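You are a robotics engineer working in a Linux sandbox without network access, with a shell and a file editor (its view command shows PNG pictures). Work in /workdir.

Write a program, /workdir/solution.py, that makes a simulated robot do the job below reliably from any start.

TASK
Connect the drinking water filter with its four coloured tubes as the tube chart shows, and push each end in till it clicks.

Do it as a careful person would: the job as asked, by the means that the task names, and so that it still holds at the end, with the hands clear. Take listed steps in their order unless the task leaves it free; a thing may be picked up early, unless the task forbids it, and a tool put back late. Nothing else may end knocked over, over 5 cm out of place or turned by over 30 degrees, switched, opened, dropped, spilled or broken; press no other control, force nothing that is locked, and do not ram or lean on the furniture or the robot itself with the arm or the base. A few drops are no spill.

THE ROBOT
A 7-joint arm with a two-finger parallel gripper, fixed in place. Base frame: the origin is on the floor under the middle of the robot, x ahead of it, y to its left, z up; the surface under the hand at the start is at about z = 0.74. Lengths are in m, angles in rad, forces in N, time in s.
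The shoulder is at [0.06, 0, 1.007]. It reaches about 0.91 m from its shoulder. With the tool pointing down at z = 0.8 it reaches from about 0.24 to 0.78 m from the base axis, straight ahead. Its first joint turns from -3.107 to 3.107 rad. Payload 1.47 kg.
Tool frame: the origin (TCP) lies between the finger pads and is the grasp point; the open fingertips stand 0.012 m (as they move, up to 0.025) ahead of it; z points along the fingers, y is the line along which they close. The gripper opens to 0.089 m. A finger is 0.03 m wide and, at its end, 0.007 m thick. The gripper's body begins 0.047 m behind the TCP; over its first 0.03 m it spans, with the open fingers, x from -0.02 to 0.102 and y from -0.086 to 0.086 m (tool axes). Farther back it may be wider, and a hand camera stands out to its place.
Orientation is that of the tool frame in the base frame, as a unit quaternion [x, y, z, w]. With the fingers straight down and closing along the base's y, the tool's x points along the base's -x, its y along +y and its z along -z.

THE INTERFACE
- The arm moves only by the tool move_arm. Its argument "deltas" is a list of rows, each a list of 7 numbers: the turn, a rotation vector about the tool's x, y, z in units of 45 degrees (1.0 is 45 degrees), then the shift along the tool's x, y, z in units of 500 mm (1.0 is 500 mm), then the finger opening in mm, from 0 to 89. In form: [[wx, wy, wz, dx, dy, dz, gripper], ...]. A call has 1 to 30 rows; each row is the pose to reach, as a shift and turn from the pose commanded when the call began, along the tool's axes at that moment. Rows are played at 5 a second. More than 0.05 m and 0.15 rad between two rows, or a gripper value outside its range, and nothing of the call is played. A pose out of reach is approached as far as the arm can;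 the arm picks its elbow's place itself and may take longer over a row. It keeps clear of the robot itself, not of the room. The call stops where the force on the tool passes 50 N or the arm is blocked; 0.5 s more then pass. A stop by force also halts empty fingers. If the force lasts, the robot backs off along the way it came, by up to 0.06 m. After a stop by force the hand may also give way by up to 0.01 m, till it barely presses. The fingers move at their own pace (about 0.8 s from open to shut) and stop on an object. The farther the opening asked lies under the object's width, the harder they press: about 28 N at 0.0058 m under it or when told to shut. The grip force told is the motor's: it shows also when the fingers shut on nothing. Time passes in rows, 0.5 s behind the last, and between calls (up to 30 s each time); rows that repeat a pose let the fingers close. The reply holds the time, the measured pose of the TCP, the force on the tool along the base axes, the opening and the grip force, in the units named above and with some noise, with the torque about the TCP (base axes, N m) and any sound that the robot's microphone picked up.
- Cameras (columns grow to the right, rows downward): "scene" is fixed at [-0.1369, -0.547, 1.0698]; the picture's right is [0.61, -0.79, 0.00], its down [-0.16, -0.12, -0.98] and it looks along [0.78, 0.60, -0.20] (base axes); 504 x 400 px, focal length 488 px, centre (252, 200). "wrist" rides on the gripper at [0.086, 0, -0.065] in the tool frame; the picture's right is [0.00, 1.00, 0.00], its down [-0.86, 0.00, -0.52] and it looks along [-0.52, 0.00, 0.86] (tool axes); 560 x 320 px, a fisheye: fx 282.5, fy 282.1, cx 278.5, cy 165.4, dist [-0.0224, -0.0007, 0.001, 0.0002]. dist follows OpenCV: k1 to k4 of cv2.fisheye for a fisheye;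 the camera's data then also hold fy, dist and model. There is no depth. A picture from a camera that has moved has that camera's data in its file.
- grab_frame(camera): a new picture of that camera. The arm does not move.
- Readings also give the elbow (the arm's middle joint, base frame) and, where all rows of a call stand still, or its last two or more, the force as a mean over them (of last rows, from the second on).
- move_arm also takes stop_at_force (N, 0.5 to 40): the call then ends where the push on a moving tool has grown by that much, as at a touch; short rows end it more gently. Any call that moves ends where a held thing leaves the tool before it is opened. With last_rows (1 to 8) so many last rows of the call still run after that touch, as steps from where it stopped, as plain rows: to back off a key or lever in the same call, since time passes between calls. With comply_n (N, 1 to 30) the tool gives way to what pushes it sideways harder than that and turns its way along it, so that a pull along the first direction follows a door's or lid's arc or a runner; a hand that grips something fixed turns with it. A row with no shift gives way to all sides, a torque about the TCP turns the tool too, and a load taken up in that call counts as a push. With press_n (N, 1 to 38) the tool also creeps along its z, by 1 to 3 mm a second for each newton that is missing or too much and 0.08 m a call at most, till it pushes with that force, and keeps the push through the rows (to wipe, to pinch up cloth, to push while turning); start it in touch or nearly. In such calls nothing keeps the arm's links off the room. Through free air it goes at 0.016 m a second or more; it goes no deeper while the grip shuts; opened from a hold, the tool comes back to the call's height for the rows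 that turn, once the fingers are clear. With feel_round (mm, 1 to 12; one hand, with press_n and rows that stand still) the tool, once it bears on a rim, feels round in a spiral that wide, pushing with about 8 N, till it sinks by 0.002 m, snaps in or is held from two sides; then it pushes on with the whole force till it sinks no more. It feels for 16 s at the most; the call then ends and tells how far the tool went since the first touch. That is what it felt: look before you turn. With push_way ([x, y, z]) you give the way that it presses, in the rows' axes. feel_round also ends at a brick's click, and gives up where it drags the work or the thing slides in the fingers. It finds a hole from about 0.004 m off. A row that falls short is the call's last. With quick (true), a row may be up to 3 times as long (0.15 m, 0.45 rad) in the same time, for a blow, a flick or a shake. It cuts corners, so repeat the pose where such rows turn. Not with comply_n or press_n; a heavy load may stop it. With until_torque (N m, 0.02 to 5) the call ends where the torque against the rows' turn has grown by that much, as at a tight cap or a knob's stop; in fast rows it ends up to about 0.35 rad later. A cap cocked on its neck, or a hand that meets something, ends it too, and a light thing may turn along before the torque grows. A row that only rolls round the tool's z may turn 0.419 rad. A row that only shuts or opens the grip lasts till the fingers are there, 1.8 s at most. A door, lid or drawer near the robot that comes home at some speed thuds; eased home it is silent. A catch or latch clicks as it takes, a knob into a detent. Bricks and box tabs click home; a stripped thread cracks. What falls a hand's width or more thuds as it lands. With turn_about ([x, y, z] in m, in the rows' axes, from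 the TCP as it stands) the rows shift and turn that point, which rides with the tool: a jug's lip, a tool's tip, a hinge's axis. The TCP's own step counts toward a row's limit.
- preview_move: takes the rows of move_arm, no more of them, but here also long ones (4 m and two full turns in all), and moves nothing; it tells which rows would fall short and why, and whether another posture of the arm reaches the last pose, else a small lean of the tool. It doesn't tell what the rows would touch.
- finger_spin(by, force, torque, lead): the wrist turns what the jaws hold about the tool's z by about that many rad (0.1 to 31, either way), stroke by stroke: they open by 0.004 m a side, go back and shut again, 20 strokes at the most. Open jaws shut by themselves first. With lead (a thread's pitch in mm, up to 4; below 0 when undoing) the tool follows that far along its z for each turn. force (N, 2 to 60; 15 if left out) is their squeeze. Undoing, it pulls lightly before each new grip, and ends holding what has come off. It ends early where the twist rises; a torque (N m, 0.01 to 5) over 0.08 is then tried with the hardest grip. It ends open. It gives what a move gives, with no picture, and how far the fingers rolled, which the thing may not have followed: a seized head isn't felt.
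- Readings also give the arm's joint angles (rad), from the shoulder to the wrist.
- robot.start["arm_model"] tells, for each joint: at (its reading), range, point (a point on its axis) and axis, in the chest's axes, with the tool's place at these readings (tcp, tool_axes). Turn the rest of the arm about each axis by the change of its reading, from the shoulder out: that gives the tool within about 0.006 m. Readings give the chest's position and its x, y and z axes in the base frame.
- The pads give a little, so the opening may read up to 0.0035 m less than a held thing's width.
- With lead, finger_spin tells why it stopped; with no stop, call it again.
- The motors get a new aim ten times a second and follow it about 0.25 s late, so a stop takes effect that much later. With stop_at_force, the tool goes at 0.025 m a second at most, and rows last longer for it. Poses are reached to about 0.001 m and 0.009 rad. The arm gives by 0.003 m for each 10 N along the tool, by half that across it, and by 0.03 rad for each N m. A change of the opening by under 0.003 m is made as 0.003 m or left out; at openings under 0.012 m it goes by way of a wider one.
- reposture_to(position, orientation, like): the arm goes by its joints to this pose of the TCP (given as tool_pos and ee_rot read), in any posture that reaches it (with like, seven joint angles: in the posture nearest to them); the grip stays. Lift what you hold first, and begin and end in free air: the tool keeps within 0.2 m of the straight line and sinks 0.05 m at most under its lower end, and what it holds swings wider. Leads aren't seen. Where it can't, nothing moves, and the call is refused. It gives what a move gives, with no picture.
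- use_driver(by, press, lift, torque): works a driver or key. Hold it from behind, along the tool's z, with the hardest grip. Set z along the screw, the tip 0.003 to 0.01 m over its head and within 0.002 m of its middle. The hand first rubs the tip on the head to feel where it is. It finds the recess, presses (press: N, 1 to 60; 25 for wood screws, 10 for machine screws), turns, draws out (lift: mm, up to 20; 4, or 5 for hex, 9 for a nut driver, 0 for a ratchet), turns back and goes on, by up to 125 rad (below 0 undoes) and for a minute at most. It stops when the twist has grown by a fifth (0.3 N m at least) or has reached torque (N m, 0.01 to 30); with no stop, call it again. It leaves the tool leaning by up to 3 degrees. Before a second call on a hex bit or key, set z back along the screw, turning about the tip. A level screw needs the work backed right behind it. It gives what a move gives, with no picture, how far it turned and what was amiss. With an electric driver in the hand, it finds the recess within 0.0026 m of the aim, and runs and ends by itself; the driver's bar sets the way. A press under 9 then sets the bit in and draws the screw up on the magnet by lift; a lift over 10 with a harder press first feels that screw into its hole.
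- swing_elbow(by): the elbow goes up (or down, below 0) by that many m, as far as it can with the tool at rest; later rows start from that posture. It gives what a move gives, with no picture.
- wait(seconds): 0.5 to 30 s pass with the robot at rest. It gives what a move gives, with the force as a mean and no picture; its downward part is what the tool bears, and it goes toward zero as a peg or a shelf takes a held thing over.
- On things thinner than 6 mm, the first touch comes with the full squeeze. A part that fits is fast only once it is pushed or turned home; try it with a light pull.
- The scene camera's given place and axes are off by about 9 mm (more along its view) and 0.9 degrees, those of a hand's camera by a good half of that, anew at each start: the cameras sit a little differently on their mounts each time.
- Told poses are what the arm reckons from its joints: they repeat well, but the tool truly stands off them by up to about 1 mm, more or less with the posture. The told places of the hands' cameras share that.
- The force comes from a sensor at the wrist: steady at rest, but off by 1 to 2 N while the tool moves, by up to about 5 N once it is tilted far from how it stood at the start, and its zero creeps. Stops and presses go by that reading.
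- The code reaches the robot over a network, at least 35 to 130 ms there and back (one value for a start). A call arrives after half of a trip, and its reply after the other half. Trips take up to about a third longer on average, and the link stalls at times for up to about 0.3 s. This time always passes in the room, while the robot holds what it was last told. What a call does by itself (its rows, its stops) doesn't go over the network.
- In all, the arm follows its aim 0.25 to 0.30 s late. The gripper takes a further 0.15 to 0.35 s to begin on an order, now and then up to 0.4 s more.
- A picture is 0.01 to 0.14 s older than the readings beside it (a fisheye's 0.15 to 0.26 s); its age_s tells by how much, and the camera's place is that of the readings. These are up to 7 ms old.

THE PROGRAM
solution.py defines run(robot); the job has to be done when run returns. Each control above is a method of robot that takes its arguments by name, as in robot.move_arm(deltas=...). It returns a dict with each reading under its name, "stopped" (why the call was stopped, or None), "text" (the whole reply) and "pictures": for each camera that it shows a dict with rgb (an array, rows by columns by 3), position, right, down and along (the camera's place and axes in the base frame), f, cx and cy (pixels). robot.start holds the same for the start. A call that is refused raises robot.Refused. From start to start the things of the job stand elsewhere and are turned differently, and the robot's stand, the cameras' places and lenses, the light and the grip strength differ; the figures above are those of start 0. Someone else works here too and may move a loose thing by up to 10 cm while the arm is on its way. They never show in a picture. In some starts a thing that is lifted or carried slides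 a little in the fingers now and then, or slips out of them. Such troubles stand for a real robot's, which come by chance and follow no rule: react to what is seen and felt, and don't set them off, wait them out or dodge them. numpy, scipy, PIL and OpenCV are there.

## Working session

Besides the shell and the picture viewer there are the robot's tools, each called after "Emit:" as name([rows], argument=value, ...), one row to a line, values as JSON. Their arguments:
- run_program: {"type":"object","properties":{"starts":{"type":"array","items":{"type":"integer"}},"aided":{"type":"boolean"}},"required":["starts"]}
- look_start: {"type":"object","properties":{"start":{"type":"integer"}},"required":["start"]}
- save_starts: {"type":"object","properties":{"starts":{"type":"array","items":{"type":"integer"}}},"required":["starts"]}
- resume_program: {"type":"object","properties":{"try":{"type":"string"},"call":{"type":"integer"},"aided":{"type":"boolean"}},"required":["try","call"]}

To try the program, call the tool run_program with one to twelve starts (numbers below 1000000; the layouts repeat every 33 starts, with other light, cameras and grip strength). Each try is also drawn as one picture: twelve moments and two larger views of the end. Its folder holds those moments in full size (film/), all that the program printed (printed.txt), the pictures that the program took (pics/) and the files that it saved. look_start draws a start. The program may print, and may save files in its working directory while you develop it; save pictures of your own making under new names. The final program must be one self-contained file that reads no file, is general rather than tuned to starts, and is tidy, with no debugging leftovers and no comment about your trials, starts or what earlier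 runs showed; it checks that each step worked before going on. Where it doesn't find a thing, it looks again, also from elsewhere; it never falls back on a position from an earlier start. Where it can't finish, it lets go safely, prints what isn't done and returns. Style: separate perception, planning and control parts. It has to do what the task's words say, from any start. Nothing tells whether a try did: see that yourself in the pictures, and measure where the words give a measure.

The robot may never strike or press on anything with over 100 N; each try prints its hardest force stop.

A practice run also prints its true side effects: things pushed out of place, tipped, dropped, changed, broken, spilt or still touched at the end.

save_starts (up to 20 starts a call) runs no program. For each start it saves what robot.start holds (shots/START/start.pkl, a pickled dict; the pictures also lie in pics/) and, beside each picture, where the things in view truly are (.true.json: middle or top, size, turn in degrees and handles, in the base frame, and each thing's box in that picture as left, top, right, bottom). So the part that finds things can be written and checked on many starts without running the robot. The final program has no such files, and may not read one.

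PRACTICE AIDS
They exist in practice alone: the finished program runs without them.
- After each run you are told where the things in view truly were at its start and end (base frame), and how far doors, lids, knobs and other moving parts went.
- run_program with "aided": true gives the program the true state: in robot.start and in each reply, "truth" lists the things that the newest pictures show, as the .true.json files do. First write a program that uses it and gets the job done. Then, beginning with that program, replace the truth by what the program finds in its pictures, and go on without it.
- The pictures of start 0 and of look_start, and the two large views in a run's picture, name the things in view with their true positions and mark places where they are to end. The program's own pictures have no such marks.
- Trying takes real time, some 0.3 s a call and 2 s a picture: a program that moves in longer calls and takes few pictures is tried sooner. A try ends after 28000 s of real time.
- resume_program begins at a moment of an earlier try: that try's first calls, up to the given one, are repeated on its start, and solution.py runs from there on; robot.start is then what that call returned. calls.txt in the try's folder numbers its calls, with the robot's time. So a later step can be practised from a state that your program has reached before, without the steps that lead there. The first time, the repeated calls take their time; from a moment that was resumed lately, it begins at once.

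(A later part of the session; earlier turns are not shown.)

```bash
cd /workdir && cat src/g_geom.py src/h_room.py src/i_plan.py
```

```text
class Pose:
    """A place of the TCP with the hand's azimuth (not wrapped, as the wrist has stops), pitch and roll."""

    def __init__(self, position, angles):
        self.position, self.angles = np.array(position, float), np.array([*angles, 0.0][:3], float)
        self.frame = hand_frame(*self.angles)

    @staticmethod
    def holding(point, target, angles):
        """The pose that puts a point of the tool frame on a target."""
        pose = Pose(target, angles)
        pose.position -= pose.frame @ point
        return pose

    def at(self, points):
        return self.position + np.asarray(points) @ self.frame.T

    def shifted(self, shift):
        return Pose(self.position + shift, self.angles)

    def backed(self, distance):
        return self.shifted(-distance * self.frame[:, 2])

    def same_as(self, other):
        return np.allclose(self.position, other.position) and np.allclose(self.angles, other.angles)

    def towards(self, goal, step=0.04, turn_step=0.12):
        """Evenly spaced poses on the way to a goal."""
        shift, swing = goal.position - self.position, goal.angles - self.angles
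        count = int(max(1, np.ceil(np.linalg.norm(shift) / step), np.ceil(np.abs(swing).sum() / turn_step)))
        return [Pose(self.position + shift * k / count, self.angles + swing * k / count) for k in range(1, count + 1)]

    def bearing(self):
        return azimuth_of(self.position - SHOULDER)

    def stretch(self):
        """How far the wrist is from the shoulder."""
        back = SHOULDER - self.at([0.0, 0.0, -0.247])
        along = back @ self.frame[:, 2]
        return np.hypot(along, np.sqrt(max(back @ back - along ** 2, 0)) - 0.076)

    def strain(self):
        """0 for a pose that is easily reached, up to 1 at the arm's limits, infinite beyond."""
        stretch, twist = self.stretch(), abs(self.angles[0] - self.bearing())
        if not STRETCH[0] <= stretch <= STRETCH[1] or twist > MAX_TWIST + 0.02:
            return np.inf
        return max(0.0, (stretch - 0.58) / 0.05, (twist - 2.6) / 0.5)

    def unwound(self, near=None):
        """The same pose with its azimuth within the wrist's stops, on the side of the azimuth `near`."""
        near = self.bearing() if near is None else near
        azimuth = np.clip(near + wrap(self.angles[0] - near), self.bearing() - MAX_TWIST, self.bearing() + MAX_TWIST)
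        return Pose(self.position, [azimuth, *self.angles[1:]])

    def in_reach(self):
        """The nearest pose towards or away from the shoulder that the arm reaches."""
        pose = self
        for _ in range(6):
            excess = pose.stretch() - np.clip(pose.stretch(), *STRETCH)
            if excess:
                pose = pose.shifted(-1.1 * excess * heading(pose.bearing()))
        return pose


def viewpoint(target, distance, azimuth, tilt):
    """The pose from which the hand camera sees a target above the fingers, looking `tilt` off the vertical."""
    sight = CAMERA_PITCH - 0.14
    return Pose.holding(CAMERA_AT + distance * np.array([-np.sin(sight), 0.0, np.cos(sight)]), target, [azimuth, sight - tilt])


class Hold:
    """How an end sits in the fingers: its shoulder and axis in the tool frame."""

    def __init__(self, shoulder, lean):
        self.shoulder, self.lean = np.array(shoulder, float), lean
        self.axis = np.array([np.sin(lean), 0.0, np.cos(lean)])
        self.back = np.array([np.cos(lean), 0.0, -np.sin(lean)])

    @staticmethod
    def planned(lean, depth):
        """The fingers' corners reach `depth` past the axis and stay clear of the port when the end is home."""
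        hold = Hold([-0.015, 0.0, 0.025], lean)
        hold.shoulder += depth * hold.back + ((depth + 0.0066) * np.tan(lean) + 0.003) * hold.axis
        return hold

    @staticmethod
    def centred(lean, depth):
        """The middle of the sleeve lies at the middle of the fingertips, whose corners reach `depth` past it."""
        hold = Hold([0.0, 0.0, 0.025], lean)
        hold.shoulder += (depth - 0.015 * abs(np.cos(lean))) * hold.back + SLEEVE_LENGTH / 2 * hold.axis
        return hold

    @staticmethod
    def taken(pose, end):
        """The hold after the fingers have centred an end at this pose."""
        middle, axis = (end.middle - pose.position) @ pose.frame * [1, 0, 1], unit(end.axis @ pose.frame * [1, 0, 1])
        return Hold(middle + axis * SLEEVE_LENGTH / 2, np.arctan2(axis[0], axis[2]))

    def on(self, end, side, near=None):
        """The pose that holds an end so, with the hand towards `side` of it."""
        back = unit(side - end.axis * (side @ end.axis))
        frame = (np.outer(end.axis, self.axis) + np.outer(back, self.back)
                 + np.outer(np.cross(end.axis, back), np.cross(self.axis, self.back)))
        angles = Pose(end.shoulder - frame @ self.shoulder, hand_angles(frame)).unwound(near).angles
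        return Pose.holding(self.shoulder - self.axis * SLEEVE_LENGTH / 2, end.middle, angles)

    def upright(self, shoulder, azimuth):
        """The pose that holds the end stem down."""
        return Pose.holding(self.shoulder, shoulder, [azimuth, -self.lean])

    def end(self, pose):
        return End(pose.at(self.shoulder), pose.frame @ self.axis)



def holds(kind, leans, depths):
    """Holds with their costs, from the costs of leans (in degrees) and of depths."""
    return [(kind(np.radians(lean), depth), leans[lean] + depths[depth]) for lean in leans for depth in depths]


FIRST_HOLDS = holds(Hold.planned, {32: 0.3, 39: 0.0, 45: 0.2, 53: 1.2}, {0.0064: 0.4, 0.011: 0.0})
SECOND_HOLDS = holds(Hold.planned, {25: 0.8, 32: 0.0, 39: 0.1, 45: 0.4, 52: 1.2}, {0.0064: 0.9, 0.012: 0.0})
MOVING_HOLDS = holds(Hold.centred, {45: 0.6, 65: 0.0, 85: 0.0, 105: 0.3}, {0.0052: 0.4, 0.011: 0.0})

def arch(first, second, length):
    """Points along a tube of this length that runs between two ends."""
    a, b = (end.shoulder - 0.033 * end.axis for end in (first, second))
    t = np.linspace(0, 1, 40)[:, None]
    for reach in np.arange(0.02, 0.3, 0.01):
        points = (1 - t) ** 3 * a + 3 * (1 - t) * t * ((1 - t) * (a - reach * first.axis) + t * (b - reach * second.axis)) + t ** 3 * b
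        if np.linalg.norm(np.diff(points, axis=0), axis=1).sum() > length:
            break
    return points


def hanging_tube(tube, plug, end):
    """Points that cover where a half-connected tube may be: its bend sags outwards and may lean to a side."""
    points = arch(plug, end, tube.length)
    rise = np.maximum(points[:, 2] - np.linspace(points[0, 2], points[-1, 2], len(points)), 0)
    out = heading(azimuth_of(end.middle - plug.middle))
    leans = [a * out + b * tube.sway * np.cross(UP, out) - c * tube.sway * UP
             for a, b, c in ((0.1, 0, 0), (0.25, 0, 0.8), (0.15, -1, 0.4), (0.15, 1, 0.4))]
    return np.concatenate([points + (rise ** 1.5 / np.sqrt(rise.max() + 1e-6))[:, None] * lean for lean in leans])


class Room:
    """What the hand has to keep off: solid things, and the tubes, which give way."""

    def __init__(self, filter_, ends=(), tubes=()):
        self.filter, self.ends, self.tube_points = filter_, list(ends), list(tubes)
        self.sleeves = np.array([end.shoulder - d * end.axis for end in ends for d in (0.003, 0.013, 0.023)]).reshape(-1, 3)
        self.tubes = cKDTree(np.concatenate([np.zeros((1, 3)), *tubes]))

    def adding(self, ends=(), tubes=()):
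        return Room(self.filter, self.ends + list(ends), self.tube_points + list(tubes))

    def floor(self, point):
        """The height of the board or the table under a point."""
        x, y, _ = np.abs(self.filter.to_local(point))
        return self.filter.table_z + (BOARD_HEIGHT if x < 0.112 and y < 0.215 else 0.0)

    def solid(self, points):
        """Distance from the table, the filter, the sleeves and the chart."""
        x, y, z = np.moveaxis(self.filter.to_local(points), -1, 0)
        row, mirrored, side = x - np.clip(np.rint(x / 0.072), -1, 1) * 0.072, x * np.sign(y) + 0.072, np.abs(y)

        def outside(*gaps):
            return np.sqrt(sum(np.maximum(gap, 0) ** 2 for gap in gaps))

        parts = [z, outside(np.abs(x) - 0.112, side - 0.215, z - BOARD_HEIGHT),
                 outside(np.hypot(row, z - 0.045) - 0.027, side - 0.108),
                 outside(np.hypot(row, side - 0.125) - 0.0105, z - PORT_HEIGHT),
                 outside(np.hypot(mirrored, side - 0.185) - 0.0105, z - PORT_HEIGHT),
                 outside(np.abs(mirrored) - 0.014, np.abs(side - 0.192) - 0.021, z - 0.042),
                 outside(0.94 * (0.135 - x) + 0.34 * z, side - 0.27, z - 0.28)]
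        parts += [np.linalg.norm(points - sleeve, axis=-1) - 0.009 for sleeve in self.sleeves]
        return np.min(parts, axis=0)

    def gaps(self, poses):
        """For each pose and each ball of the hand: the gap to the solid things, and to the tubes."""
        balls = hand_balls(OPENING)
        centres = np.array([pose.at(balls[:, :3]) for pose in poses])
        return self.solid(centres) - balls[:, 3], self.tubes.query(centres, distance_upper_bound=0.1)[0] - 0.0035 - balls[:, 3]

    def tightness(self, poses, pad_gap=0.002):
        """For each pose: 0 with room all round the hand, more where it is tight, infinite where it collides."""
        solid, soft = self.gaps(poses)
        pads, rest = solid[:, :PADS].min(1), solid[:, PADS:].min(1)
        cost = (2 * np.clip(1 - rest / 0.015, 0, 1) ** 2 + np.clip(1 - soft.min(1) / 0.012, 0, 2) ** 2
                + 4 * np.clip(-soft[:, :PADS].min(1) / 0.002, 0, 1))
        return np.where((pads < pad_gap) | (rest < 0.003), np.inf, cost + 0.7 * np.clip(1 - (pads - pad_gap) / 0.006, 0, 1))



class Scene:
    """What is known of the filter and the tubes."""

    def __init__(self, filter_):
        self.filter, self.plugged = filter_, set()
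        self.places = {tube: [] for tube in TUBES}
        self.lying = {tube: np.zeros((0, 3)) for tube in TUBES}
        self.hanging = {}

    def plugs(self, tube):
        return [End(self.filter.port(port), -UP) for port in tube.ports if port in self.plugged]

    def course(self, tube):
        """Points along a tube."""
        plugs = self.plugs(tube)
        if len(plugs) == 2:
            return arch(*plugs, tube.length)
        return hanging_tube(tube, plugs[0], self.hanging[tube]) if plugs else self.lying[tube]

    def room(self, without=None):
        tubes = [tube for tube in TUBES if tube is not without]
        ends = [plug for tube in TUBES for plug in self.plugs(tube)]
        ends += [self.hanging[tube] for tube in tubes if len(self.plugs(tube)) == 1]
        return Room(self.filter, ends, [self.course(tube) for tube in tubes])

    def free(self, points):
        """Whether a loose end or tube can be at these points."""
        x, y, z = points.T
        inside = (x > 0.15) & (x < 0.95) & (np.abs(y) < 0.6) & (z > self.filter.table_z) & (z < 1.0)
        plugs = [End(self.filter.port(port) + UP * height, -UP) for port in self.plugged for height in (0.0, 0.008)]
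        inside[inside] = Room(self.filter, plugs).solid(points[inside]) > 0.003
        return inside

    def note(self, views):
        """Keep what some views show of the tubes that lie on the table."""
        for tube in TUBES:
            if not self.plugs(tube):
                old = self.lying[tube]
                unseen = np.isnan([view.values(view.clear, old) for view in views]).sum(0) > len(views) - 2
                seen = lying_tube(views, tube.colour, self.filter.table_z + 0.005, self.free)
                self.lying[tube] = np.concatenate([old[unseen], seen])

Grasp = namedtuple("Grasp", "cost end hold side pose approach")
AZIMUTHS = np.radians(np.arange(-225, 226, 7.5))


def through(start, *goals):
    """Evenly spaced poses, all in reach, from a start through some goals."""
    poses = [pose.in_reach() for a, b in zip((start,) + goals, goals) if not a.same_as(b) for pose in a.towards(b)]
    return poses[:-1] + [goals[-1]]


def plan_route(start, goal, room):
    """Poses that lead to a goal: the shortest of the direct and the raised ways that keeps off everything."""
    solid, soft = room.gaps([start, goal])
    solid_margin, soft_margin = np.minimum(solid.min(0) - 0.001, 0.03), np.minimum(soft.min(0) - 0.001, 0.03)
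    best_cost, best = np.inf, None
    for height, leave, arrive in itertools.product((0.0, 0.88, 0.96, 1.03, 1.09), (0.0, 0.07), (0.0, 0.07)):
        near = start.backed(leave), goal.backed(arrive)
        raised = [pose.shifted(UP * max(height - pose.position[2], 0)) for pose in near]
        path = through(start, near[0], *raised, near[1], goal)
        if len(path) < best_cost:
            solid, soft = room.gaps(path)
            cost = len(path) + 5000 * max((solid_margin - solid).max(), 0) + 1500 * max((soft_margin - soft).max(), 0)
            best_cost, best = min((best_cost, best), (cost, path), key=lambda option: option[0])
    return best


def plan_views(target, start, room, tilt, avoid=()):
    """Two poses that see a target from different ways, `tilt` off the vertical if they can."""
    poses = [viewpoint(target, distance, azimuth, t) for azimuth in AZIMUTHS[::2]
             for t in np.radians([-10, 5, 20, 35, 50, 62]) for distance in (0.19, 0.24, 0.3)]
    poses = [pose for pose in poses if pose.strain() < 0.9]
    if len(poses) < 2:
        return []
    offsets = np.array([pose.at(CAMERA_AT) - target for pose in poses])
    sights = unit(offsets)
    lines = target + sights[:, None] * np.linspace(0.02, 0.19, 20)[:, None]
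    solid, soft = (gaps.min(1) for gaps in room.gaps(poses))
    cost = (3 * np.clip(1 - room.solid(lines).min(1) / 0.012, 0, 1) + 6 * np.clip(1 - soft / 0.035, 0, 2)
            + np.where(solid < 0.015, np.inf, 0) + 2 * (np.arccos(sights[:, 2]) - tilt) ** 2
            + 8 * np.linalg.norm(offsets, axis=1) + 0.5 * np.array([pose.strain() for pose in poses]))
    for sight in avoid:
        cost += 2 * np.clip((sights @ sight - 0.85) / 0.15, 0, 1)
    angles = np.array([pose.angles for pose in poses])
    parallax = np.arccos(np.clip(sights @ sights.T, -1, 1))
    total = (cost + 0.15 * np.abs(angles - start.angles).sum(1))[:, None] + cost + 6 * np.clip(0.75 - parallax, 0, 1)
    total += 0.3 * np.abs(angles[:, None] - angles).sum(-1)
    first, second = np.unravel_index(total.argmin(), total.shape)
    return [poses[first], poses[second]] if np.isfinite(total.min()) else []


def grasps_of(end, room, choices, failed=(), steps=36):
    """All ways to take an end that the hand has room and reach for, the best first; those like a failed pose last."""
    top = unit(np.cross(np.cross(end.axis, UP + [1e-4, 0, 0]), end.axis))
    sides = [turn(end.axis * angle) @ top for angle in np.arange(steps) * 2 * np.pi / steps]
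    options = []
    for (hold, cost), side in itertools.product(choices, sides):
        if (hold.axis[2] * end.axis + hold.back[2] * side)[2] > -0.45:
            continue
        pose = hold.on(end, side)
        approach = unit(UP * (1 - abs(end.axis[2])) - pose.frame[:, 2] * abs(end.axis[2]))
        cost += abs(pose.angles[2]) + max(pose.strain(), pose.shifted(approach * APPROACH).strain())
        cost += sum(3 * np.exp(-np.sum((other.frame - pose.frame) ** 2) / 0.3) for other in failed
                    if np.linalg.norm(other.position - pose.position) < 0.03)
        if np.isfinite(cost):
            options.append(Grasp(cost, end, hold, side, pose, approach))
    if not options:
        return []
    poses = [option.pose.shifted(option.approach * d) for option in options for d in (0.0, 0.018, APPROACH)]
    tight = room.tightness(poses).reshape(-1, 3).max(1)
    return sorted((option._replace(cost=option.cost + t) for option, t in zip(options, tight) if np.isfinite(t)),
                  key=lambda option: option.cost)


def insertion_costs(hold, top, room):
    """For each of AZIMUTHS: how hard it is to push a held end into the port at `top` from there and to leave."""
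    poses = [hold.upright(top, azimuth) for azimuth in AZIMUTHS]
    away = [pose.backed(0.06) for pose in poses]
    strain = [max(pose.strain(), other.strain(), pose.shifted(UP * 0.04).strain()) for pose, other in zip(poses, away)]
    return strain + np.maximum(room.tightness(poses, -0.004), room.tightness(away))


def swings(grasp, plug, top, costs):
    """The best way to bring a second end over to a port: its cost, the turn round the plug, the hand's last azimuth.

    The tube has to lead away from the hand all the way, or it winds round it, and should twist little.
    """
    def winding(angle):
        return np.clip((np.abs(angle - np.pi) - 1.6) / 0.5, 0, None) ** 2

    begin = azimuth_of(grasp.end.middle - plug.middle)
    short_way = wrap(azimuth_of(top - plug.shoulder) - begin)
    rounds = np.array([short_way, short_way - np.sign(short_way) * 2 * np.pi])[:, None]
    hand_turn = AZIMUTHS - grasp.pose.angles[0]
    lead = (begin + np.pi - grasp.pose.angles[0]) % (2 * np.pi)
    total = (costs + winding(lead) + winding(lead + rounds - hand_turn) + 0.1 * (2 * rounds - hand_turn) ** 2
             + 0.15 * np.abs(hand_turn) + 0.2 * np.abs(rounds))
    way, last = np.unravel_index(total.argmin(), total.shape)
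    return total[way, last], rounds[way, 0], AZIMUTHS[last]


def plan_second(tube, end, plug, top, room, choices=SECOND_HOLDS, failed=(), steps=36, known=None):
    """The best grasp of a half-connected tube's free end with its swing, as (cost, grasp, turn, azimuth), or None."""
    known = {} if known is None else known
    plans = []
    for grasp in grasps_of(end, room.adding(tubes=[hanging_tube(tube, plug, end)]), choices, failed, steps):
        key = tuple(grasp.hold.shoulder)
        if key not in known:
            known[key] = insertion_costs(grasp.hold, top, room)
        cost, around, azimuth = swings(grasp, plug, top, known[key])
        plans.append((grasp.cost + cost, grasp, around, azimuth))
    return min((plan for plan in plans if np.isfinite(plan[0])), key=lambda plan: plan[0], default=None)


def swing_path(hold, start, plug, top, around, azimuth, height):
    """Poses that take a second end round its plug and over to a port, keeping the tube off the hand."""
    begin = hold.end(start).middle - plug.shoulder
    radius, span = max(np.linalg.norm(begin[:2]), 0.055), np.linalg.norm(top - plug.shoulder)
    arc = np.sign(around) * max(abs(around) - 0.8 * np.arccos(min(radius / span, 1)), 0)
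    points = [radius * heading(azimuth_of(begin) + angle) for angle in np.linspace(0, arc, 2 + int(abs(arc) / 0.2))]
    points = np.concatenate([points, np.linspace(points[-1], top - plug.shoulder, 13)[1:]])
    progress = np.cumsum([0, *np.linalg.norm(np.diff(points, axis=0), axis=1)])
    turned = np.unwrap(np.arctan2(points[:, 1], points[:, 0]))
    turned -= turned[0]
    azimuths = start.angles[0] + turned + (azimuth - start.angles[0] - turned[-1]) * progress / progress[-1]
    azimuths = np.clip(azimuths, *sorted((start.angles[0], azimuth)))
    poses = []
    for point, angle in zip(plug.shoulder + points + UP * height, azimuths):
        beyond = max(np.cos(angle - azimuth_of(point - SHOULDER)), 0)
        poses.append(Pose.holding(hold.shoulder, point, [angle, -hold.lean + beyond * (hold.lean + 0.1)]).in_reach())
    return poses


def hanging_end(tube, top, azimuth, room):
    """Where the free end of a tube comes to rest when the other is plugged in and it hangs towards an azimuth."""
    shoulder = top + tube.aside * heading(azimuth) - UP * tube.drop
    shoulder[2] = max(shoulder[2], room.floor(shoulder) + STEM_LENGTH)
    return End(shoulder, -UP - (0.13 + 1.5 * tube.drop) * heading(azimuth))


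def hanging_azimuth(hand_azimuth, side):
    """A free end hangs on the tool's +y or -y side, a little away from the hand."""
    return hand_azimuth - side * np.radians(103)


class FirstPlanner:
    """Chooses the port and the hand's azimuth for a tube's first end, so that its second end is easy to fetch."""

    def __init__(self, tube, room):
        self.tube, self.room, self.later = tube, room, {}
        self.ways = np.radians(np.arange(0, 360, 15))
        for port, other in (tube.ports, tube.ports[::-1]):
            plug, known = End(room.filter.port(port), -UP), {}
            costs = np.array([self._second_cost(plug, way, room.filter.port(other), known) for way in self.ways])
            self.later[port] = 0.5 * costs + 0.25 * (np.roll(costs, 1) + np.roll(costs, -1))

    def _second_cost(self, plug, way, top, known):
        end = hanging_end(self.tube, plug.shoulder, way, self.room)
        gap = self.room.solid(end.middle + np.array([[0, 0, 0.012], [0, 0, 0.04]])).min() - SLEEVE_RADIUS
        if gap < 0.004:
            return 30.0
        plan = plan_second(self.tube, end, plug, top, self.room.adding([plug]), SECOND_HOLDS[3:4], (), 18, known)
        return 20.0 if plan is None else min(plan[0], 20.0) + 2 * max(1 - gap / 0.02, 0)

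    def best(self, hold, side):
        """(cost, port, azimuth) for a held end whose tube hangs to this side."""
        plans = []
        for port, later in self.later.items():
            costs = (insertion_costs(hold, self.room.filter.port(port), self.room)
                     + np.interp(hanging_azimuth(AZIMUTHS, side), self.ways, later, period=2 * np.pi))
            plans.append((costs.min(), port, AZIMUTHS[costs.argmin()]))
        return min(plans)


def plan_lay_down(hold, start, room):
    """Where to lay a held tube in front of the filter, its stems across the robot's way: first and last shoulder."""
    plans = []
    for x, y, way in itertools.product((0.29, 0.32), np.arange(-0.2, 0.21, 0.05), (-1, 1)):
        last = np.array([x, y, room.filter.table_z + LYING_HEIGHT])
        bed = last + np.array([(dx, way * dy, 0) for dx in (-0.06, 0, 0.06) for dy in np.arange(-0.26, 0.08, 0.02)])
        gap = min(room.tubes.query(bed)[0].min(), room.solid(bed + UP * 0.04).min() + 0.01, 0.05)
        first = last - [0, way * 0.2, 0]
        plans.append((-100 * gap + np.linalg.norm((first - start.position)[:2]) + 2 * abs(y) - 5 * x, first, last))
    return min(plans, key=lambda plan: plan[0])[1:]



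def plan_first(ends, lying, room, planner, failed):
    """The best grasp for plugging a loose tube in, as (cost, grasp, side the tube will hang on), or None."""
    plans, known = [], {}
    for end in ends:
        others = [other for other in ends if other is not end]
        rest = others[0].middle if others else lying.mean(0) if len(lying) else end.middle
        for grasp in grasps_of(end, room.adding(others), FIRST_HOLDS, failed)[:40]:
            side = 1 if (rest - end.middle) @ grasp.pose.frame[:, 1] >= 0 else -1
            key = (side, *grasp.hold.shoulder)
            if key not in known:
                known[key] = planner.best(grasp.hold, side)[0]
            plans.append((grasp.cost + known[key] + 5 * (1 - end.match), grasp, side))
    return min(plans, key=lambda plan: plan[0], default=None)


def plan_move(ends, room, failed):
    """The best grasp for just moving a tube, or None."""
    grasps = [grasp for end in ends
              for grasp in grasps_of(end, room.adding([other for other in ends if other is not end]), MOVING_HOLDS, failed)[:1]]
    return min(grasps, key=lambda grasp: grasp.cost + 5 * (1 - grasp.end.match), default=None)


def lift_path(hold, start, over, pitch):
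    """Poses that raise a held end over a point, level the hand and bring it to a pitch."""
    first = start.shifted(UP * 0.025).in_reach()
    last = Pose.holding(hold.shoulder, over, [start.angles[0], pitch]).in_reach().unwound(start.angles[0])
    return through(start, first, last)


def carry_path(hold, start, goal, filter_):
    """Poses that take a hanging tube from one place to another, round the front of the filter."""
    begin, end = (filter_.to_local(hold.end(pose).shoulder) for pose in (start, goal))
    corners = [begin, [end[0], end[1], begin[2]]]
    if begin[1] * end[1] < 0:
        corners[1:1] = [[min(x, -0.16), y, begin[2]] for x, y in ((begin[0], 0.12 * np.sign(begin[1])), (end[0], 0.12 * np.sign(end[1])))]
    corners = filter_.to_base(corners)
    progress = np.cumsum([0, *np.linalg.norm(np.diff(corners, axis=0), axis=1)]) + 1e-6
    poses = [Pose.holding(hold.shoulder, corner, start.angles + (goal.angles - start.angles) * part)
             for corner, part in zip(corners, progress / progress[-1])]
    return through(start, *[pose.unwound(pose.angles[0]) for pose in poses], goal)


def station_over(pose):
    """An easy pose high over another."""
    bearing = pose.bearing()
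    place = SHOULDER + heading(bearing) * np.clip(np.linalg.norm((pose.position - SHOULDER)[:2]), 0.36, 0.46)
    return Pose([place[0], place[1], STATION_Z], [pose.angles[0], 0.0]).unwound(pose.angles[0])
```

```bash
cd /workdir && cat src/k_arm.py src/l_job.py dev/dbg.py kin.py mock.py
```

```text
class Arm:
    """Moves the hand through poses and keeps the newest readings."""

    def __init__(self, robot):
        self.robot = robot
        self.opening = min(robot.start["gripper_width"], 0.089)
        if robot.start["grip_force"] > 10: self.opening = 0.0  #DBG
        self._read(robot.start, 0.0)
        azimuth = self.pose.bearing() - robot.start["joint angles"][6]
        self._read(robot.start, azimuth)
        self.aim = self.pose

    def _read(self, reply, azimuth):
        self.reply = reply
        self.width, self.force = reply["gripper_width"], np.array(reply["contact_force"], float)
        self.pose = Pose(reply["tool_pos"], hand_angles(Rotation.from_quat(reply["ee_rot"]).as_matrix()))
        self.pose.angles[0] = azimuth + wrap(self.pose.angles[0] - azimuth)

    def _rows(self, poses):
        return [[*map(float, Rotation.from_matrix(self.aim.frame.T @ pose.frame).as_rotvec() / (np.pi / 4)),
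                 *map(float, (pose.position - self.aim.position) @ self.aim.frame / 0.5), self.opening * 1000]
                for pose in poses]

    def play(self, poses, **options):
        """Run through poses; False if the arm stopped or fell short."""
        poses = [pose for a, b in zip([self.aim] + poses, poses) for pose in a.towards(b, 0.048, 0.145)]
        for first in range(0, len(poses), 30):
            part = poses[first:first + 30]
            self._read(self.robot.move_arm(deltas=self._rows(part), **options), part[len(part) // 2].angles[0])
            dbg_move(self, part[-1])  #DBG
            if self.reply["stopped"] or "out of reach" in self.reply["text"] or "press_n" in options:
                self.aim = self.pose
                return False
            self.aim = part[-1]
        return True

    def go(self, *goals, rest=0, step=0.04, **options):
        poses = [self.aim]
        for goal in goals:
            poses += poses[-1].towards(goal, step)
        return self.play(poses[1:] + poses[-1:] * rest, **options)

    def grip(self, opening):
        self.opening = opening
        self.play([self.aim] * 4)

    def drifted(self):
        """Whether the elbow or the wrist has wandered off the upright posture, as they do over many moves."""
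        joints = self.reply["joint angles"]
        return abs(joints[2]) > 0.8 or abs(joints[4]) > 1.2 or abs(joints[6] + self.aim.angles[0] - self.aim.bearing()) > 1.0

    def reposture(self, pose):
        """Go through free air to a pose, arriving with the elbow up; False if the robot cannot."""
        like = [pose.bearing(), 0.0, 0.0, 1.8, 0.0, 1.3, pose.bearing() - pose.angles[0]]
        try:
            reply = self.robot.reposture_to(position=pose.position.tolist(), like=[float(angle) for angle in like],
                                            orientation=Rotation.from_matrix(pose.frame).as_quat().tolist())
        except self.robot.Refused as refusal:
            print("REFUSED", refusal)  #DBG
            return False
        self._read(reply, pose.angles[0])
        dbg_move(self, pose)  #DBG
        self.aim = self.pose if reply["stopped"] else pose
        return not reply["stopped"]


class Trouble(Exception):
    """A step did not work out."""


class Eyes:
    """Takes pictures with the hand camera."""

    def __init__(self, arm):
        self.arm, self.mount, self.cast = arm, np.zeros(6), np.ones(3)

    def look(self):
        reply = self.arm.robot.grab_frame(camera="wrist")
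        dbg_pic(self.arm, reply, self.mount, self.cast)  #DBG
        view = View(reply["pictures"]["wrist"], self.mount, self.cast)
        fingers = hand_balls(self.arm.width)[:FINGERS]
        view.hide(self.arm.pose.at(fingers[:, :3]), fingers[:, 3])
        return view

    def look_from(self, pose, room=None):
        self.arm.play((plan_route(self.arm.aim, pose, room) if room else through(self.arm.aim, pose)) + [pose] * 2)
        return self.look()

    def find_filter(self):
        """Views that show the filter, each with its rough pose."""
        for x, y in ((0.6, 0.03), (0.55, 0.2), (0.55, -0.15), (0.45, 0.0)):
            azimuth = np.copysign(2.45, self.arm.aim.angles[0])
            view = self.look_from(viewpoint([x, y, TABLE_Z + PORT_HEIGHT], 0.34, azimuth, 0.26).in_reach())
            rough = search_filter(view)
            if rough:
                yield view, rough

    def survey(self):
        """Calibrate the camera on the filter; gives the filter's pose and the views taken."""
        for overview, rough in self.find_filter():
            way, views = np.sign(self.arm.aim.angles[0]), [overview]
            for y, distance, azimuth, tilt in SURVEY:
                target = rough.to_base([0.0, way * y, PORT_HEIGHT])
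                views.append(self.look_from(viewpoint(target, distance, way * np.radians(azimuth), np.radians(tilt)).in_reach()))
            fitted = calibrate(views, rough)
            if fitted:
                self.mount, filter_ = fitted
                self.cast = white_balance(views[3], filter_)
                for view in views:
                    view.cast = self.cast
                return filter_, views
        raise Trouble("the filter was not found")


class Job:
    """Connects the tubes one after the other."""

    def __init__(self, robot):
        self.arm = Arm(robot)
        self.eyes = Eyes(self.arm)
        self.scene = self.hold = None
        self.failed = []

    def run(self):
        self.arm.opening = OPENING
        filter_, views = self.eyes.survey()
        self.scene = Scene(filter_)
        self.scene.note(views)
        for tube in TUBES:
            self.scene.places[tube] = likely_places(views, tube.colour, self.scene.room(), self.scene.free)[:2]
        self.connect_all()

    def connect_all(self):
        for tube in TUBES:
            self.connect(tube)
        self.arm.play(plan_route(self.arm.aim, station_over(self.arm.aim), self.scene.room()))

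    def connect(self, tube):
        for _ in range(3):
            dbg_state(self)  #DBG
            try:
                if not self.scene.plugs(tube):
                    self.plug_first(tube)
                    dbg_state(self)  #DBG
                if len(self.scene.plugs(tube)) == 1:
                    self.plug_second(tube)
                if len(self.scene.plugs(tube)) == 2:
                    return
            except Trouble as trouble:
                print(f"{tube.colour} tube: {trouble}")
                self.let_go()

    def let_go(self):
        if self.arm.opening < OPENING:
            self.arm.grip(OPENING)
        self.hold = None
        self.arm.go(self.arm.aim.backed(0.08).in_reach(), stop_at_force=4)

    def straighten(self, goal, room):
        """Bring the elbow back up on the way to a goal."""
        if self.arm.drifted() and self.arm.play(plan_route(self.arm.aim, station_over(self.arm.aim), room)):
            self.arm.reposture(station_over(goal))

    def places_to_look(self, tube):
        """Where a tube's loose ends may be: first the known places, then what a scan of the table shows."""
        known = list(self.scene.places[tube])
        for plug in self.scene.plugs(tube):
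            known = [self.scene.hanging[tube].middle] * 2 + [plug.shoulder + 0.07 * heading(a) - 0.02 * UP for a in (0, 3.1, 1.6, 4.7)]
        yield from known
        last = known[0][:2] if known else self.arm.aim.position[:2]
        for x, y in sorted(SCAN, key=lambda place: np.linalg.norm(place - last)):
            pose = viewpoint([x, y, TABLE_Z], 0.36, azimuth_of((x, y)), 0.1).in_reach()
            room = self.scene.room()
            yield from likely_places([self.eyes.look_from(pose, room)], tube.colour, room, self.scene.free)[:2]

    def locate(self, tube):
        """A tube's loose ends, with the views that show them."""
        plugs, sights = len(self.scene.plugs(tube)), []
        for place in self.places_to_look(tube):
            room = self.scene.room()
            poses = plan_views(place, self.arm.aim, room, 0.85 if plugs else 0.35, sights[-4:])
            if not poses:
                continue
            self.straighten(poses[0], room)
            views = [self.eyes.look_from(pose, room) for pose in poses]
            sights += [unit(view.place - place) for view in views]
            self.scene.note(views)
            ends = find_ends(views, tube.colour, self.scene.free)[:2 - plugs]
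            for end in ends: dbg_end(end, tube.colour, "found")  #DBG
            if ends:
                levels = [room.floor(end.middle) + LYING_HEIGHT for end in ends]
                return [fit_end(views, end, tube.colour, level) if lies_flat(end, level) else end
                        for end, level in zip(ends, levels)], views
        raise Trouble("no loose end was found")

    def take(self, tube, grasp, views, room):
        """Grip an end, after a last look at it from close by."""
        self.failed.append(grasp.pose)
        view = self.eyes.look_from(grasp.pose.shifted(grasp.approach * APPROACH), room)
        end, level = grasp.end, room.floor(grasp.end.middle) + LYING_HEIGHT
        end = fit_end([view], end, tube.colour, level) if lies_flat(end, level) else fit_end(views + [view], end, tube.colour)
        dbg_end(end, tube.colour, "take")  #DBG
        if overlap(end, patch_of(view, end, tube.colour)) < 0.5 or np.linalg.norm(end.middle - grasp.end.middle) > 0.008:
            raise Trouble("the end is not where it was")
        pose = grasp.hold.on(end, grasp.side, grasp.pose.angles[0])
        if not self.arm.go(pose.shifted(grasp.approach * 0.02), pose, rest=1, step=0.01, stop_at_force=6):
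            raise Trouble("something is in the fingers' way")
        hold = Hold.taken(self.arm.pose, end)
        self.arm.grip(0.0)
        self.hold = hold
        self.check_hold()
        self.dbg_held(tube)  #DBG

    def dbg_held(self, tube, view=None):  #DBG
        view = view or self.eyes.look()  #DBG
        dbg_end(self.hold.end(self.arm.pose), tube.colour, "held")  #DBG
        fit_held(view, tube.colour, self.hold.end(self.arm.pose), self.arm.pose.frame @ self.hold.back)  #DBG

    def check_hold(self):
        if not 0.0135 < self.arm.width < 0.0195:
            raise Trouble("the fingers hold no sleeve")

    def carry(self, poses, **options):
        done = self.arm.play(poses, **options)
        self.check_hold()
        if not done:
            raise Trouble("the tube is caught")

    def lift(self, tube, pitch):
        end = self.hold.end(self.arm.pose)
        over = end.middle - 0.06 * end.axis
        over[2] = CARRY_Z
        self.scene.lying[tube] = np.zeros((0, 3))
        self.carry(lift_path(self.hold, self.arm.aim, over, pitch), stop_at_force=5)

    def move_tube(self, tube, ends, views, room):
        """Lay a tube down in front of the filter, where it is easy to take."""
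        grasp = plan_move(ends, room, self.failed)
        if grasp is None:
            raise Trouble("no end can be reached")
        print(" move", round(grasp.cost, 1), np.degrees(grasp.hold.lean), np.degrees(grasp.pose.angles).round())  #DBG
        self.take(tube, grasp, views, room)
        self.lift(tube, 0.0)
        self.lay_down(tube)

    def lay_down(self, tube):
        hold, room = self.hold, self.scene.room()
        first, last = plan_lay_down(hold, self.arm.aim, room)
        angles = [azimuth_of(last - first), np.pi / 2 - hold.lean]
        above = Pose.holding(hold.shoulder, first + UP * 0.25, [angles[0], 0.0])
        self.carry(carry_path(hold, self.arm.aim, above, self.scene.filter))
        low, down = (Pose.holding(hold.shoulder, last + UP * height, angles) for height in (0.02, 0.0015))
        self.carry([pose.in_reach() for pose in above.towards(low, 0.025)])
        self.arm.go(down, step=0.005, stop_at_force=4)
        self.arm.grip(OPENING)
        self.hold = None
        self.arm.go(self.arm.aim.shifted(UP * 0.06))
        self.scene.places[tube] = [last - 0.02 * heading(angles[0])]

    def plug_first(self, tube):
        for moved in (False, True):
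            ends, views = self.locate(tube)
            self.scene.places[tube] = [np.mean([end.middle for end in ends], axis=0)]
            room = self.scene.room(without=tube)
            planner = FirstPlanner(tube, room)
            plan = plan_first(ends, self.scene.lying[tube], room, planner, self.failed)
            if plan: print(" plan %.1f %.1f lean %.0f" % (plan[0], plan[1].cost, np.degrees(plan[1].hold.lean)), np.degrees(plan[1].pose.angles).round(), plan[2])  #DBG
            if plan and (plan[0] < 9 or moved):
                break
            self.move_tube(tube, ends, views, room)
        else:
            raise Trouble("no end can be taken")
        _, grasp, side = plan
        self.take(tube, grasp, views, room)
        self.lift(tube, HOVER_PITCH)
        _, port, azimuth = planner.best(self.hold, side)
        print(" first", port, round(np.degrees(azimuth)), side)  #DBG
        hover = Pose.holding(self.hold.shoulder, self.scene.filter.port(port) + UP * 0.12, [azimuth, HOVER_PITCH])
        self.carry(carry_path(self.hold, self.arm.aim, hover, self.scene.filter) + [hover] * 3)
        view = self.eyes.look()
        self.dbg_held(tube, view)  #DBG
        shoulder = self.hold.end(self.arm.pose).shoulder
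        areas = {s: colour_near(view, tube.colour, hanging_end(tube, shoulder, hanging_azimuth(azimuth, s), room).middle, 0.04) for s in (1, -1)}
        print(" areas", {s: round(a * 1e6) for s, a in areas.items()})  #DBG
        top = self.aim_at(port, view)
        self.scene.hanging[tube] = hanging_end(tube, top, hanging_azimuth(azimuth, side), room)
        self.insert(tube, port, top, azimuth)

    def plug_second(self, tube):
        (end,), views = self.locate(tube)
        (plug,), (port,) = self.scene.plugs(tube), set(tube.ports) - self.scene.plugged
        self.scene.hanging[tube], top = end, self.scene.filter.port(port)
        plan = plan_second(tube, end, plug, top, self.scene.room(without=tube), failed=self.failed)
        if plan is None:
            raise Trouble("the free end cannot be reached")
        _, grasp, around, azimuth = plan
        print(" second %s %.1f %.1f lean %.0f" % (port, plan[0], grasp.cost, np.degrees(grasp.hold.lean)), np.degrees(grasp.pose.angles).round(), "round %.0f to %.0f" % (np.degrees(around), np.degrees(azimuth)))  #DBG
        self.take(tube, grasp, views, self.scene.room())
        path = swing_path(self.hold, self.arm.aim, plug, top, around, azimuth, 0.07)
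        hover = Pose.holding(self.hold.shoulder, top + UP * 0.07, [azimuth, HOVER_PITCH])
        self.carry(through(self.arm.aim, self.arm.aim.shifted(UP * 0.02), *path[:-1], hover) + [hover] * 3, stop_at_force=5)
        view = self.eyes.look()
        self.dbg_held(tube, view)  #DBG
        self.insert(tube, port, self.aim_at(port, view), azimuth)

    def aim_at(self, port, view):
        """The top of a port, from a view close over it."""
        fitted, rings = refit_filter([view], self.scene.filter, (0.008, 0.003))
        pixel = find_ring(view, fitted.port(port), 0.003)
        print(" aim", rings, ((fitted.pose - self.scene.filter.pose) * 1000).round(1), pixel is not None and ((view.on_level(pixel, fitted.pose[2]) - self.scene.filter.port(port)) * 1000).round(1))  #DBG
        if pixel is None and rings < 2:
            raise Trouble("the port is not where it was")
        if rings >= 3:
            self.scene.filter = fitted
        return fitted.port(port) if pixel is None else view.on_level(pixel, fitted.pose[2])

    def height_over(self, top):
        print("   h", ((self.hold.end(self.arm.pose).shoulder - top) * 1000).round(1))  #DBG
        return self.hold.end(self.arm.pose).shoulder[2] - top[2]

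    def clicked(self):
        return "heard" in self.arm.reply["text"] and any(sound in self.arm.reply["text"] for sound in ("snap", "click"))

    def find_hole(self, top, azimuth):
        """Set the stem into a port's hole; True if it has clicked home already."""
        for offset in (0.0, 0.007, -0.007):
            above = self.hold.upright(top + offset * heading(azimuth) + UP * (STEM_LENGTH + 0.007), azimuth)
            self.carry(self.arm.aim.towards(above, 0.02) + [above])
            touched = not self.arm.go(above.shifted(-UP * 0.021), step=0.002, stop_at_force=3)
            self.check_hold()
            if touched and not self.clicked() and self.height_over(top) > 0.0135:
                self.arm.play([self.arm.aim] * 3, press_n=13, feel_round=6, push_way=(-self.arm.aim.frame[2]).tolist())
            if self.clicked() or touched and 0.0025 < self.height_over(top) <= 0.0135:
                return self.clicked()
            self.arm.go(self.arm.aim.shifted(UP * (0.023 - self.height_over(top))), step=0.01)
        raise Trouble("the port's hole was not found")

    def push(self, top, lowest, limit):
        """Push down in steps till the click, a height or a force, and ease off; True if it clicked."""
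        step = max(self.height_over(top) - lowest, 0.004)
        for _ in range(8):
            moved = self.arm.go(self.arm.aim.shifted(self.arm.force * [1, 1, 0] * 0.0001 - UP * step), step=0.0025, rest=1)
            clicked, step = self.clicked(), 0.004
            if clicked or not moved or self.height_over(top) < lowest or self.arm.force[2] > limit:
                break
        self.arm.go(self.arm.pose)
        return clicked or self.clicked()

    def press_home(self, top, azimuth):
        """Push on the back of a sleeve with the fingers close round the tube; True if it clicked."""
        hold = Hold([0.011, 0.0, 0.025], max(-self.arm.aim.angles[1], 0.5))
        above = hold.upright(top + UP * (SLEEVE_LENGTH + STEM_LENGTH + 0.003), azimuth)
        self.arm.go(above, rest=1, step=0.01)
        self.arm.grip(0.01)
        self.hold = hold
        touched = not self.arm.go(above.shifted(-UP * 0.022), step=0.002, stop_at_force=3)
        clicked = touched and self.push(top, SLEEVE_LENGTH - 0.001, 39)
        self.arm.grip(OPENING)
        return clicked

    def insert(self, tube, port, top, azimuth):
        clicked = self.find_hole(top, azimuth) or self.push(top, 0.002, 26)
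        self.arm.grip(OPENING)
        clicked = clicked or self.press_home(top, azimuth)
        self.hold = None
        self.scene.plugged.add(port)
        self.failed.clear()
        self.arm.go(self.arm.aim.backed(0.1).in_reach(), rest=1, stop_at_force=4)
        height = plug_height(self.eyes.look(), tube.colour, top)
        print(" PLUGGED", tube.colour, port, clicked, height)  #DBG
        dbg_end(End(top, -UP), tube.colour, "plug")  #DBG


def run(robot):
    Job(robot).run()
import pickle, sys
np.set_printoptions(suppress=True, precision=4, linewidth=200)
DBG = {"n": 0, "truth": None}
def dbg_move(s, goal):
    r = s.reply
    extra = [l for l in r['text'].split('\n') if l.split(':')[0] not in ('t','mean force','tool_pos','ee_rot','contact_force','ft_torque','gripper_width','grip_force','joint angles','elbow','chest position','chest axes',"joints allow a turn about the tool's z of")]
    print('   t=%.1f' % r['t'], s.pose.position.round(4), np.degrees(s.pose.angles).round().astype(int), 'err', ((s.pose.position - goal.position) * 1000).round(1), 'F', r['contact_force'], 'T', r['ft_torque'], 'w', r['gripper_width'], 'q', np.round(r['joint angles'], 1), 'el %.2f' % r['elbow'][2], *extra)
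def dbg_state(job):
    DBG['states'] = DBG.get('states', 0) + 1
    sc = job.scene
    print(' STATE', DBG['states'], 'call', DBG.get('calls'))
    pickle.dump(dict(mount=job.eyes.mount, cast=job.eyes.cast, pose=sc.filter.pose, plugged=sc.plugged, places={t.colour: p for t, p in sc.places.items()}, hanging={t.colour: (e.shoulder, e.axis) for t, e in sc.hanging.items()}, az=job.arm.aim.angles[0]), open('state%02d.pk' % DBG['states'], 'wb'))
def dbg_pic(arm, reply, mount, cast, name=None, cam='wrist'):
    f = sys._getframe(2)
    while f.f_code.co_name in ('look_from', '<listcomp>'): f = f.f_back
    name = name or f.f_code.co_name
    DBG['n'] += 1; DBG['truth'] = reply.get('truth')
    pickle.dump({'pic': dict(reply['pictures'][cam]), 'p': arm.pose.position, 'R': arm.pose.frame, 'truth': reply.get('truth'), 'w': arm.width, 'mount': mount, 'cast': cast}, open('%03d_%s_%s.pkl' % (DBG['n'], name, cam), 'wb'))
def dbg_end(e, col, tag=''):
    T = [t for t in DBG['truth'] or [] if t['name'] == col + ' tube end']
    c = e.shoulder - 0.0054 * e.axis
    s = ''
    if T:
        t = min(T, key=lambda t: np.linalg.norm(t['centre'] - c)); s = 'err %s true yaw %s tilt %s' % (np.round((c - t['centre']) * 1000, 1), t.get('yaw'), t.get('tilt'))
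    print(' END', tag, col, 'm%.2f' % e.match, e.shoulder.round(4), 'az+90 %.0f' % np.degrees(wrap(np.arctan2(e.axis[1], e.axis[0]) + np.pi / 2)), 'tilt %.1f' % np.degrees(np.arccos(-e.axis[2])), s)
from lib import *
import re
st=pickle.load(open('shots/4/start.pkl','rb')); M=st['arm_model']; C=np.array(st['chest position'])
AX=unit(np.array(M['axis'])); PT=np.array(M['point'])+C; Q0=np.array(M['at']); LIM=np.array(M['range'])
def fk(q):
    R=np.eye(3); t=np.zeros(3); A=[]; P=[]
    for a,p,d in zip(AX,PT,q-Q0):
        A.append(R@a); P.append(R@p+t); r=cv2.Rodrigues(a*d)[0]; t=R@(p-r@p)+t; R=R@r
    x=R@(np.array(M['tcp'])+C)+t; A=np.array(A); P=np.array(P)
    return x,R@np.array(M['tool_axes']).T,np.vstack([np.cross(A,x-P).T,A.T]),P
def track(q,poses,k=0.0,rest=None,W=np.ones(7),sub=2):
    out=[]
    for pose in poses:
        for i in range(4):
            x,R,J,P=fk(q); e=np.r_[pose.position-x,cv2.Rodrigues(pose.frame@R.T)[0].ravel()]
            Ji=(W[:,None]*J.T)@np.linalg.inv(J@(W[:,None]*J.T)+1e-5*np.eye(6)); dq=Ji@e*(0.5 if i==0 else 1)
            if k: dq+=(np.eye(7)-Ji@J)@(k*(rest-q))
            q=q+dq
        out.append(q)
    return np.array(out)
def readlog(run):
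    L=[]
    for l in open(f'runs/{run}/printed.txt'):
        m=re.match(r'\s+t=([\d.]+) \[(.*?)\] \[(.*?)\].* q \[(.*?)\]',l)
        if m: L.append((float(m[1]),Pose(np.array(m[2].split(),float),np.radians(np.array(m[3].split(),float))),np.array(m[4].split(),float)))
    return L
if __name__=='__main__':
    L=readlog('012_start4')[:62]
    for (t0,p0,q0),(t1,p1,q1) in zip(L,L[1:]):
        if np.abs(q1-q0).max()<0.25: continue
        q=track(q0,[p0]+p0.towards(p1))[-1]
        print(t1,q1,np.round(q-q1,1)+0)
import sys,json,pickle,io,contextlib,time,numpy as np
from scipy.spatial.transform import Rotation as Ro
import solution as S, kin
from solution import *
class Refused(Exception): pass
class Bot:
    Refused=Refused
    def __init__(s,n,log):
        s.st=pickle.load(open(f'shots/{n}/start.pkl','rb')); s.q=np.array(s.st['joint angles']); s.t=0; s.w=0.088; s.log=log; s.calls=0; s.pics=0
        x,R,_,_=kin.fk(s.q); s.cmd=(x,R); s.start=s.reply(''); s.job=None
    def reply(s,text,stopped=None):
        x,R,_,P=kin.fk(s.q)
        return dict(t=s.t,tool_pos=x,ee_rot=Ro.from_matrix(R).as_quat(),contact_force=[0,0,0],ft_torque=[0,0,0],gripper_width=s.w,grip_force=0,stopped=stopped,text=text,elbow=P[3],**{'joint angles':s.q.copy()})
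    def step(s,x,R):
        q=s.q
        for i in range(6):
            p,F,J,_=kin.fk(q); e=np.r_[x-p,cv2.Rodrigues(R@F.T)[0].ravel()]
            if np.abs(e).max()<2e-4: break
            W=np.ones(7)
            for k in range(3):
                dq=(W[:,None]*J.T)@np.linalg.solve(J@(W[:,None]*J.T)+1e-5*np.eye(6),e)*(0.5 if i==0 else 1)
                bad=(q+dq<kin.LIM[:,0])|(q+dq>kin.LIM[:,1])
                if not (bad&(W>0)).any(): break
                W[bad]=0
            q=np.clip(q+dq,kin.LIM[:,0],kin.LIM[:,1])
        s.q=q; p,F,J,P=kin.fk(q)
        return np.linalg.norm(x-p)<0.003 and np.linalg.norm(cv2.Rodrigues(R@F.T)[0])<0.04,P
    def move_arm(s,deltas,stop_at_force=None,**o):
        x0,R0=s.cmd; s.calls+=1; s.t+=0.7; px,pR=x0,R0; poses=[]; text=''
        for r in deltas:
            x=x0+R0@np.array(r[3:6])*0.5; R=R0@turn(np.array(r[:3])*np.pi/4)
            d=np.linalg.norm(x-px); assert d<0.0501 and np.linalg.norm(cv2.Rodrigues(R@pR.T)[0])<0.151,('row too long',d)
            s.t+=max(0.2,d/0.025 if stop_at_force else 0); ok,P=s.step(x,R); px,pR=x,R; poses.append(Pose(x,hand_angles(R)))
            s.log.posture(s.q,P)
            if not ok:
                text='out of reach'; s.log.note('OOR q %s'%s.q.round(1)); px,pR=kin.fk(s.q)[:2]; break
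        s.cmd=(px,pR); s.w=0.0167 if r[6]==0 else r[6]/1000; s.log.path(poses)
        return s.reply(text)
    def reposture_to(s,position,orientation,like):
        q0=s.q; s.q=np.array(like); x,R=np.array(position),Ro.from_quat(orientation).as_matrix(); p,F,_,_=kin.fk(s.q)
        for k in np.linspace(0.1,1,10): s.step(p+(x-p)*k,turn(cv2.Rodrigues(R@F.T)[0].ravel()*k)@F)
        s.cmd=(x,R); s.t+=1+np.abs(s.q-q0).max()/0.8; s.calls+=1; s.log.reps+=1
        return s.reply('')
def where():
    f=sys._getframe(1); n=[]
    while f:
        if f.f_code.co_filename.endswith('solution.py') and f.f_code.co_name not in('play','go','carry','look_from','<listcomp>','run','connect','connect_all','grip'): n.append(f.f_code.co_name)
        f=f.f_back
    return '/'.join(n[::-1][:2])
class Log:
    def __init__(s): s.notes={}; s.reps=0; s.job=None; s.tube=''
    def note(s,t,key=None,val=0):
        k=(s.tube,where(),key or t[:3])
        if k not in s.notes or val>s.notes[k][0]: s.notes[k]=(val,t)
    def posture(s,q,P):
        m=np.minimum(q-kin.LIM[:,0],kin.LIM[:,1]-q)
        if m.min()<0.02: s.note('limit q%d'%(m.argmin()+1))
        if P[3][2]<1.0: s.note('elbow %.2f'%P[3][2],val=-P[3][2])
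    def path(s,poses):
        j=s.job
        if not j or not j.scene: return
        w=where(); own=next((t for t in TUBES if t.colour==s.tube),None)
        room=j.scene.room(without=own if j.arm.opening==0 or 'insert' in w else None); so,sf=room.gaps(poses)
        if so[:,PADS:].min()<0.002 or so.min()<-0.003 and 'take' not in w: s.note('solid %.0f'%(so.min()*1000),val=-so.min())
        if sf.min()<-0.002 and 'first/take' not in w and 'move_tube' not in w and 'first/lift' not in w: s.note('soft %.0f ball %d'%(sf.min()*1000,sf.min(0).argmin()),'soft',val=-sf.min())
def trial(n,seed=0,verbose=False):
    rng=np.random.default_rng(seed*100+n); log=Log(); bot=Bot(n,log); T={}
    for c in('scene','wrist'):
        for t in json.load(open(f'shots/{n}/pics/000_{c}.true.json'))['things']: T[(t['name'],tuple(t['centre']))]=t
    T=list(T.values()); f=[t for t in T if 'filter' in t['name']]
    if not f: return
    F=Filter([*f[0]['centre'][:2],0.8163,np.radians(f[0]['yaw']+90)])
    ends={t.colour:[End(np.r_[e['centre'][:2],0.7474]+heading(np.radians(e['yaw']-90))*0.0054,heading(np.radians(e['yaw']-90)),0.85) for e in T if e['name']==t.colour+' tube end'] for t in TUBES}
    job=Job(bot); log.job=job
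    class V: 
        def __init__(s): s.place=job.arm.pose.at(CAMERA_AT)
    def look(self): bot.pics+=1; return V()
    Eyes.look=look; S.search_filter=lambda v:F; S.calibrate=lambda v,r:(np.zeros(6),F); S.white_balance=lambda v,f:1
    S.likely_places=lambda v,c,r,a:[np.mean([e.middle for e in ends[c]],0)]
    def note(self,views):
        for t in TUBES:
            if not self.plugs(t): self.lying[t]=np.concatenate([arch(*ends[t.colour],t.length)]+[np.linspace(e.shoulder,e.shoulder-0.03*e.axis,8) for e in ends[t.colour]])
    Scene.note=note
    def find(views,c,a):
        t=next(t for t in TUBES if t.colour==c)
        if job.scene.plugs(t):
            p=job.scene.plugs(t)[0]; h=job.scene.hanging[t]; e=hanging_end(t,p.shoulder,azimuth_of(h.shoulder-p.shoulder)+rng.normal()*0.25,job.scene.room()); e.match=0.85; return [e]
        return ends[c]
    S.find_ends=find; S.fit_end=lambda v,e,c,l=None:e; S.overlap=lambda e,p:1; S.patch_of=lambda *a:0; S.colour_near=lambda *a:0; S.plug_height=lambda *a:0.0
    S.dbg_end=S.dbg_move=S.dbg_state=lambda *a,**k:0; Job.dbg_held=lambda *a:0; S.fit_held=lambda v,c,e,a:e
    Job.aim_at=lambda self,port,view:F.port(port)
    def find_hole(self,top,az): self.arm.go(self.hold.upright(top+UP*0.02,az),self.hold.upright(top,az)); bot.t+=10; return True
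    Job.find_hole=find_hole
    def lay(self,tube):
        h=self.hold; ORIG['lay'](self,tube); e=h.end(self.arm.pose); e=End(np.r_[e.shoulder[:2],0.7474],e.axis*[1,1,0],0.85)
        ends[tube.colour]=[e,End(e.shoulder+np.cross(UP,e.axis)*0.044*rng.choice([-1,1]),e.axis,0.85)]
    Job.lay_down=lay
    def connect(self,tube): log.tube=tube.colour; print('\n   ',tube.colour[0],end=' '); ORIG['connect'](self,tube)
    Job.connect=connect
    out=io.StringIO(); t0=time.time()
    with contextlib.redirect_stdout(out): job.run()
    print('==',n,'F',F.pose[:2],'t %.0f calls %d pics %d reps %d done %d cpu %.0f'%(bot.t,bot.calls,bot.pics,log.reps,len(job.scene.plugged),time.time()-t0))
    txt=out.getvalue()
    if verbose:
        import re
        txt=re.sub(r' (areas|PLUGGED).*\n','',txt); print(re.sub(' +',' ',txt.replace('\n   ','@').replace('\n',' |')).replace('@','\n  ').strip('\n'))
    else:
        for l in txt.split('\n'):
            if 'tube:' in l or ' move' in l: print('   ',l.strip())
    for k,(v,t) in log.notes.items(): print('    !',k[0],k[1],t)
ORIG=dict(lay=Job.lay_down,connect=Job.connect)
if __name__=='__main__':
    for n in sys.argv[2:]: trial(int(n),verbose=sys.argv[1]=='v')
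```

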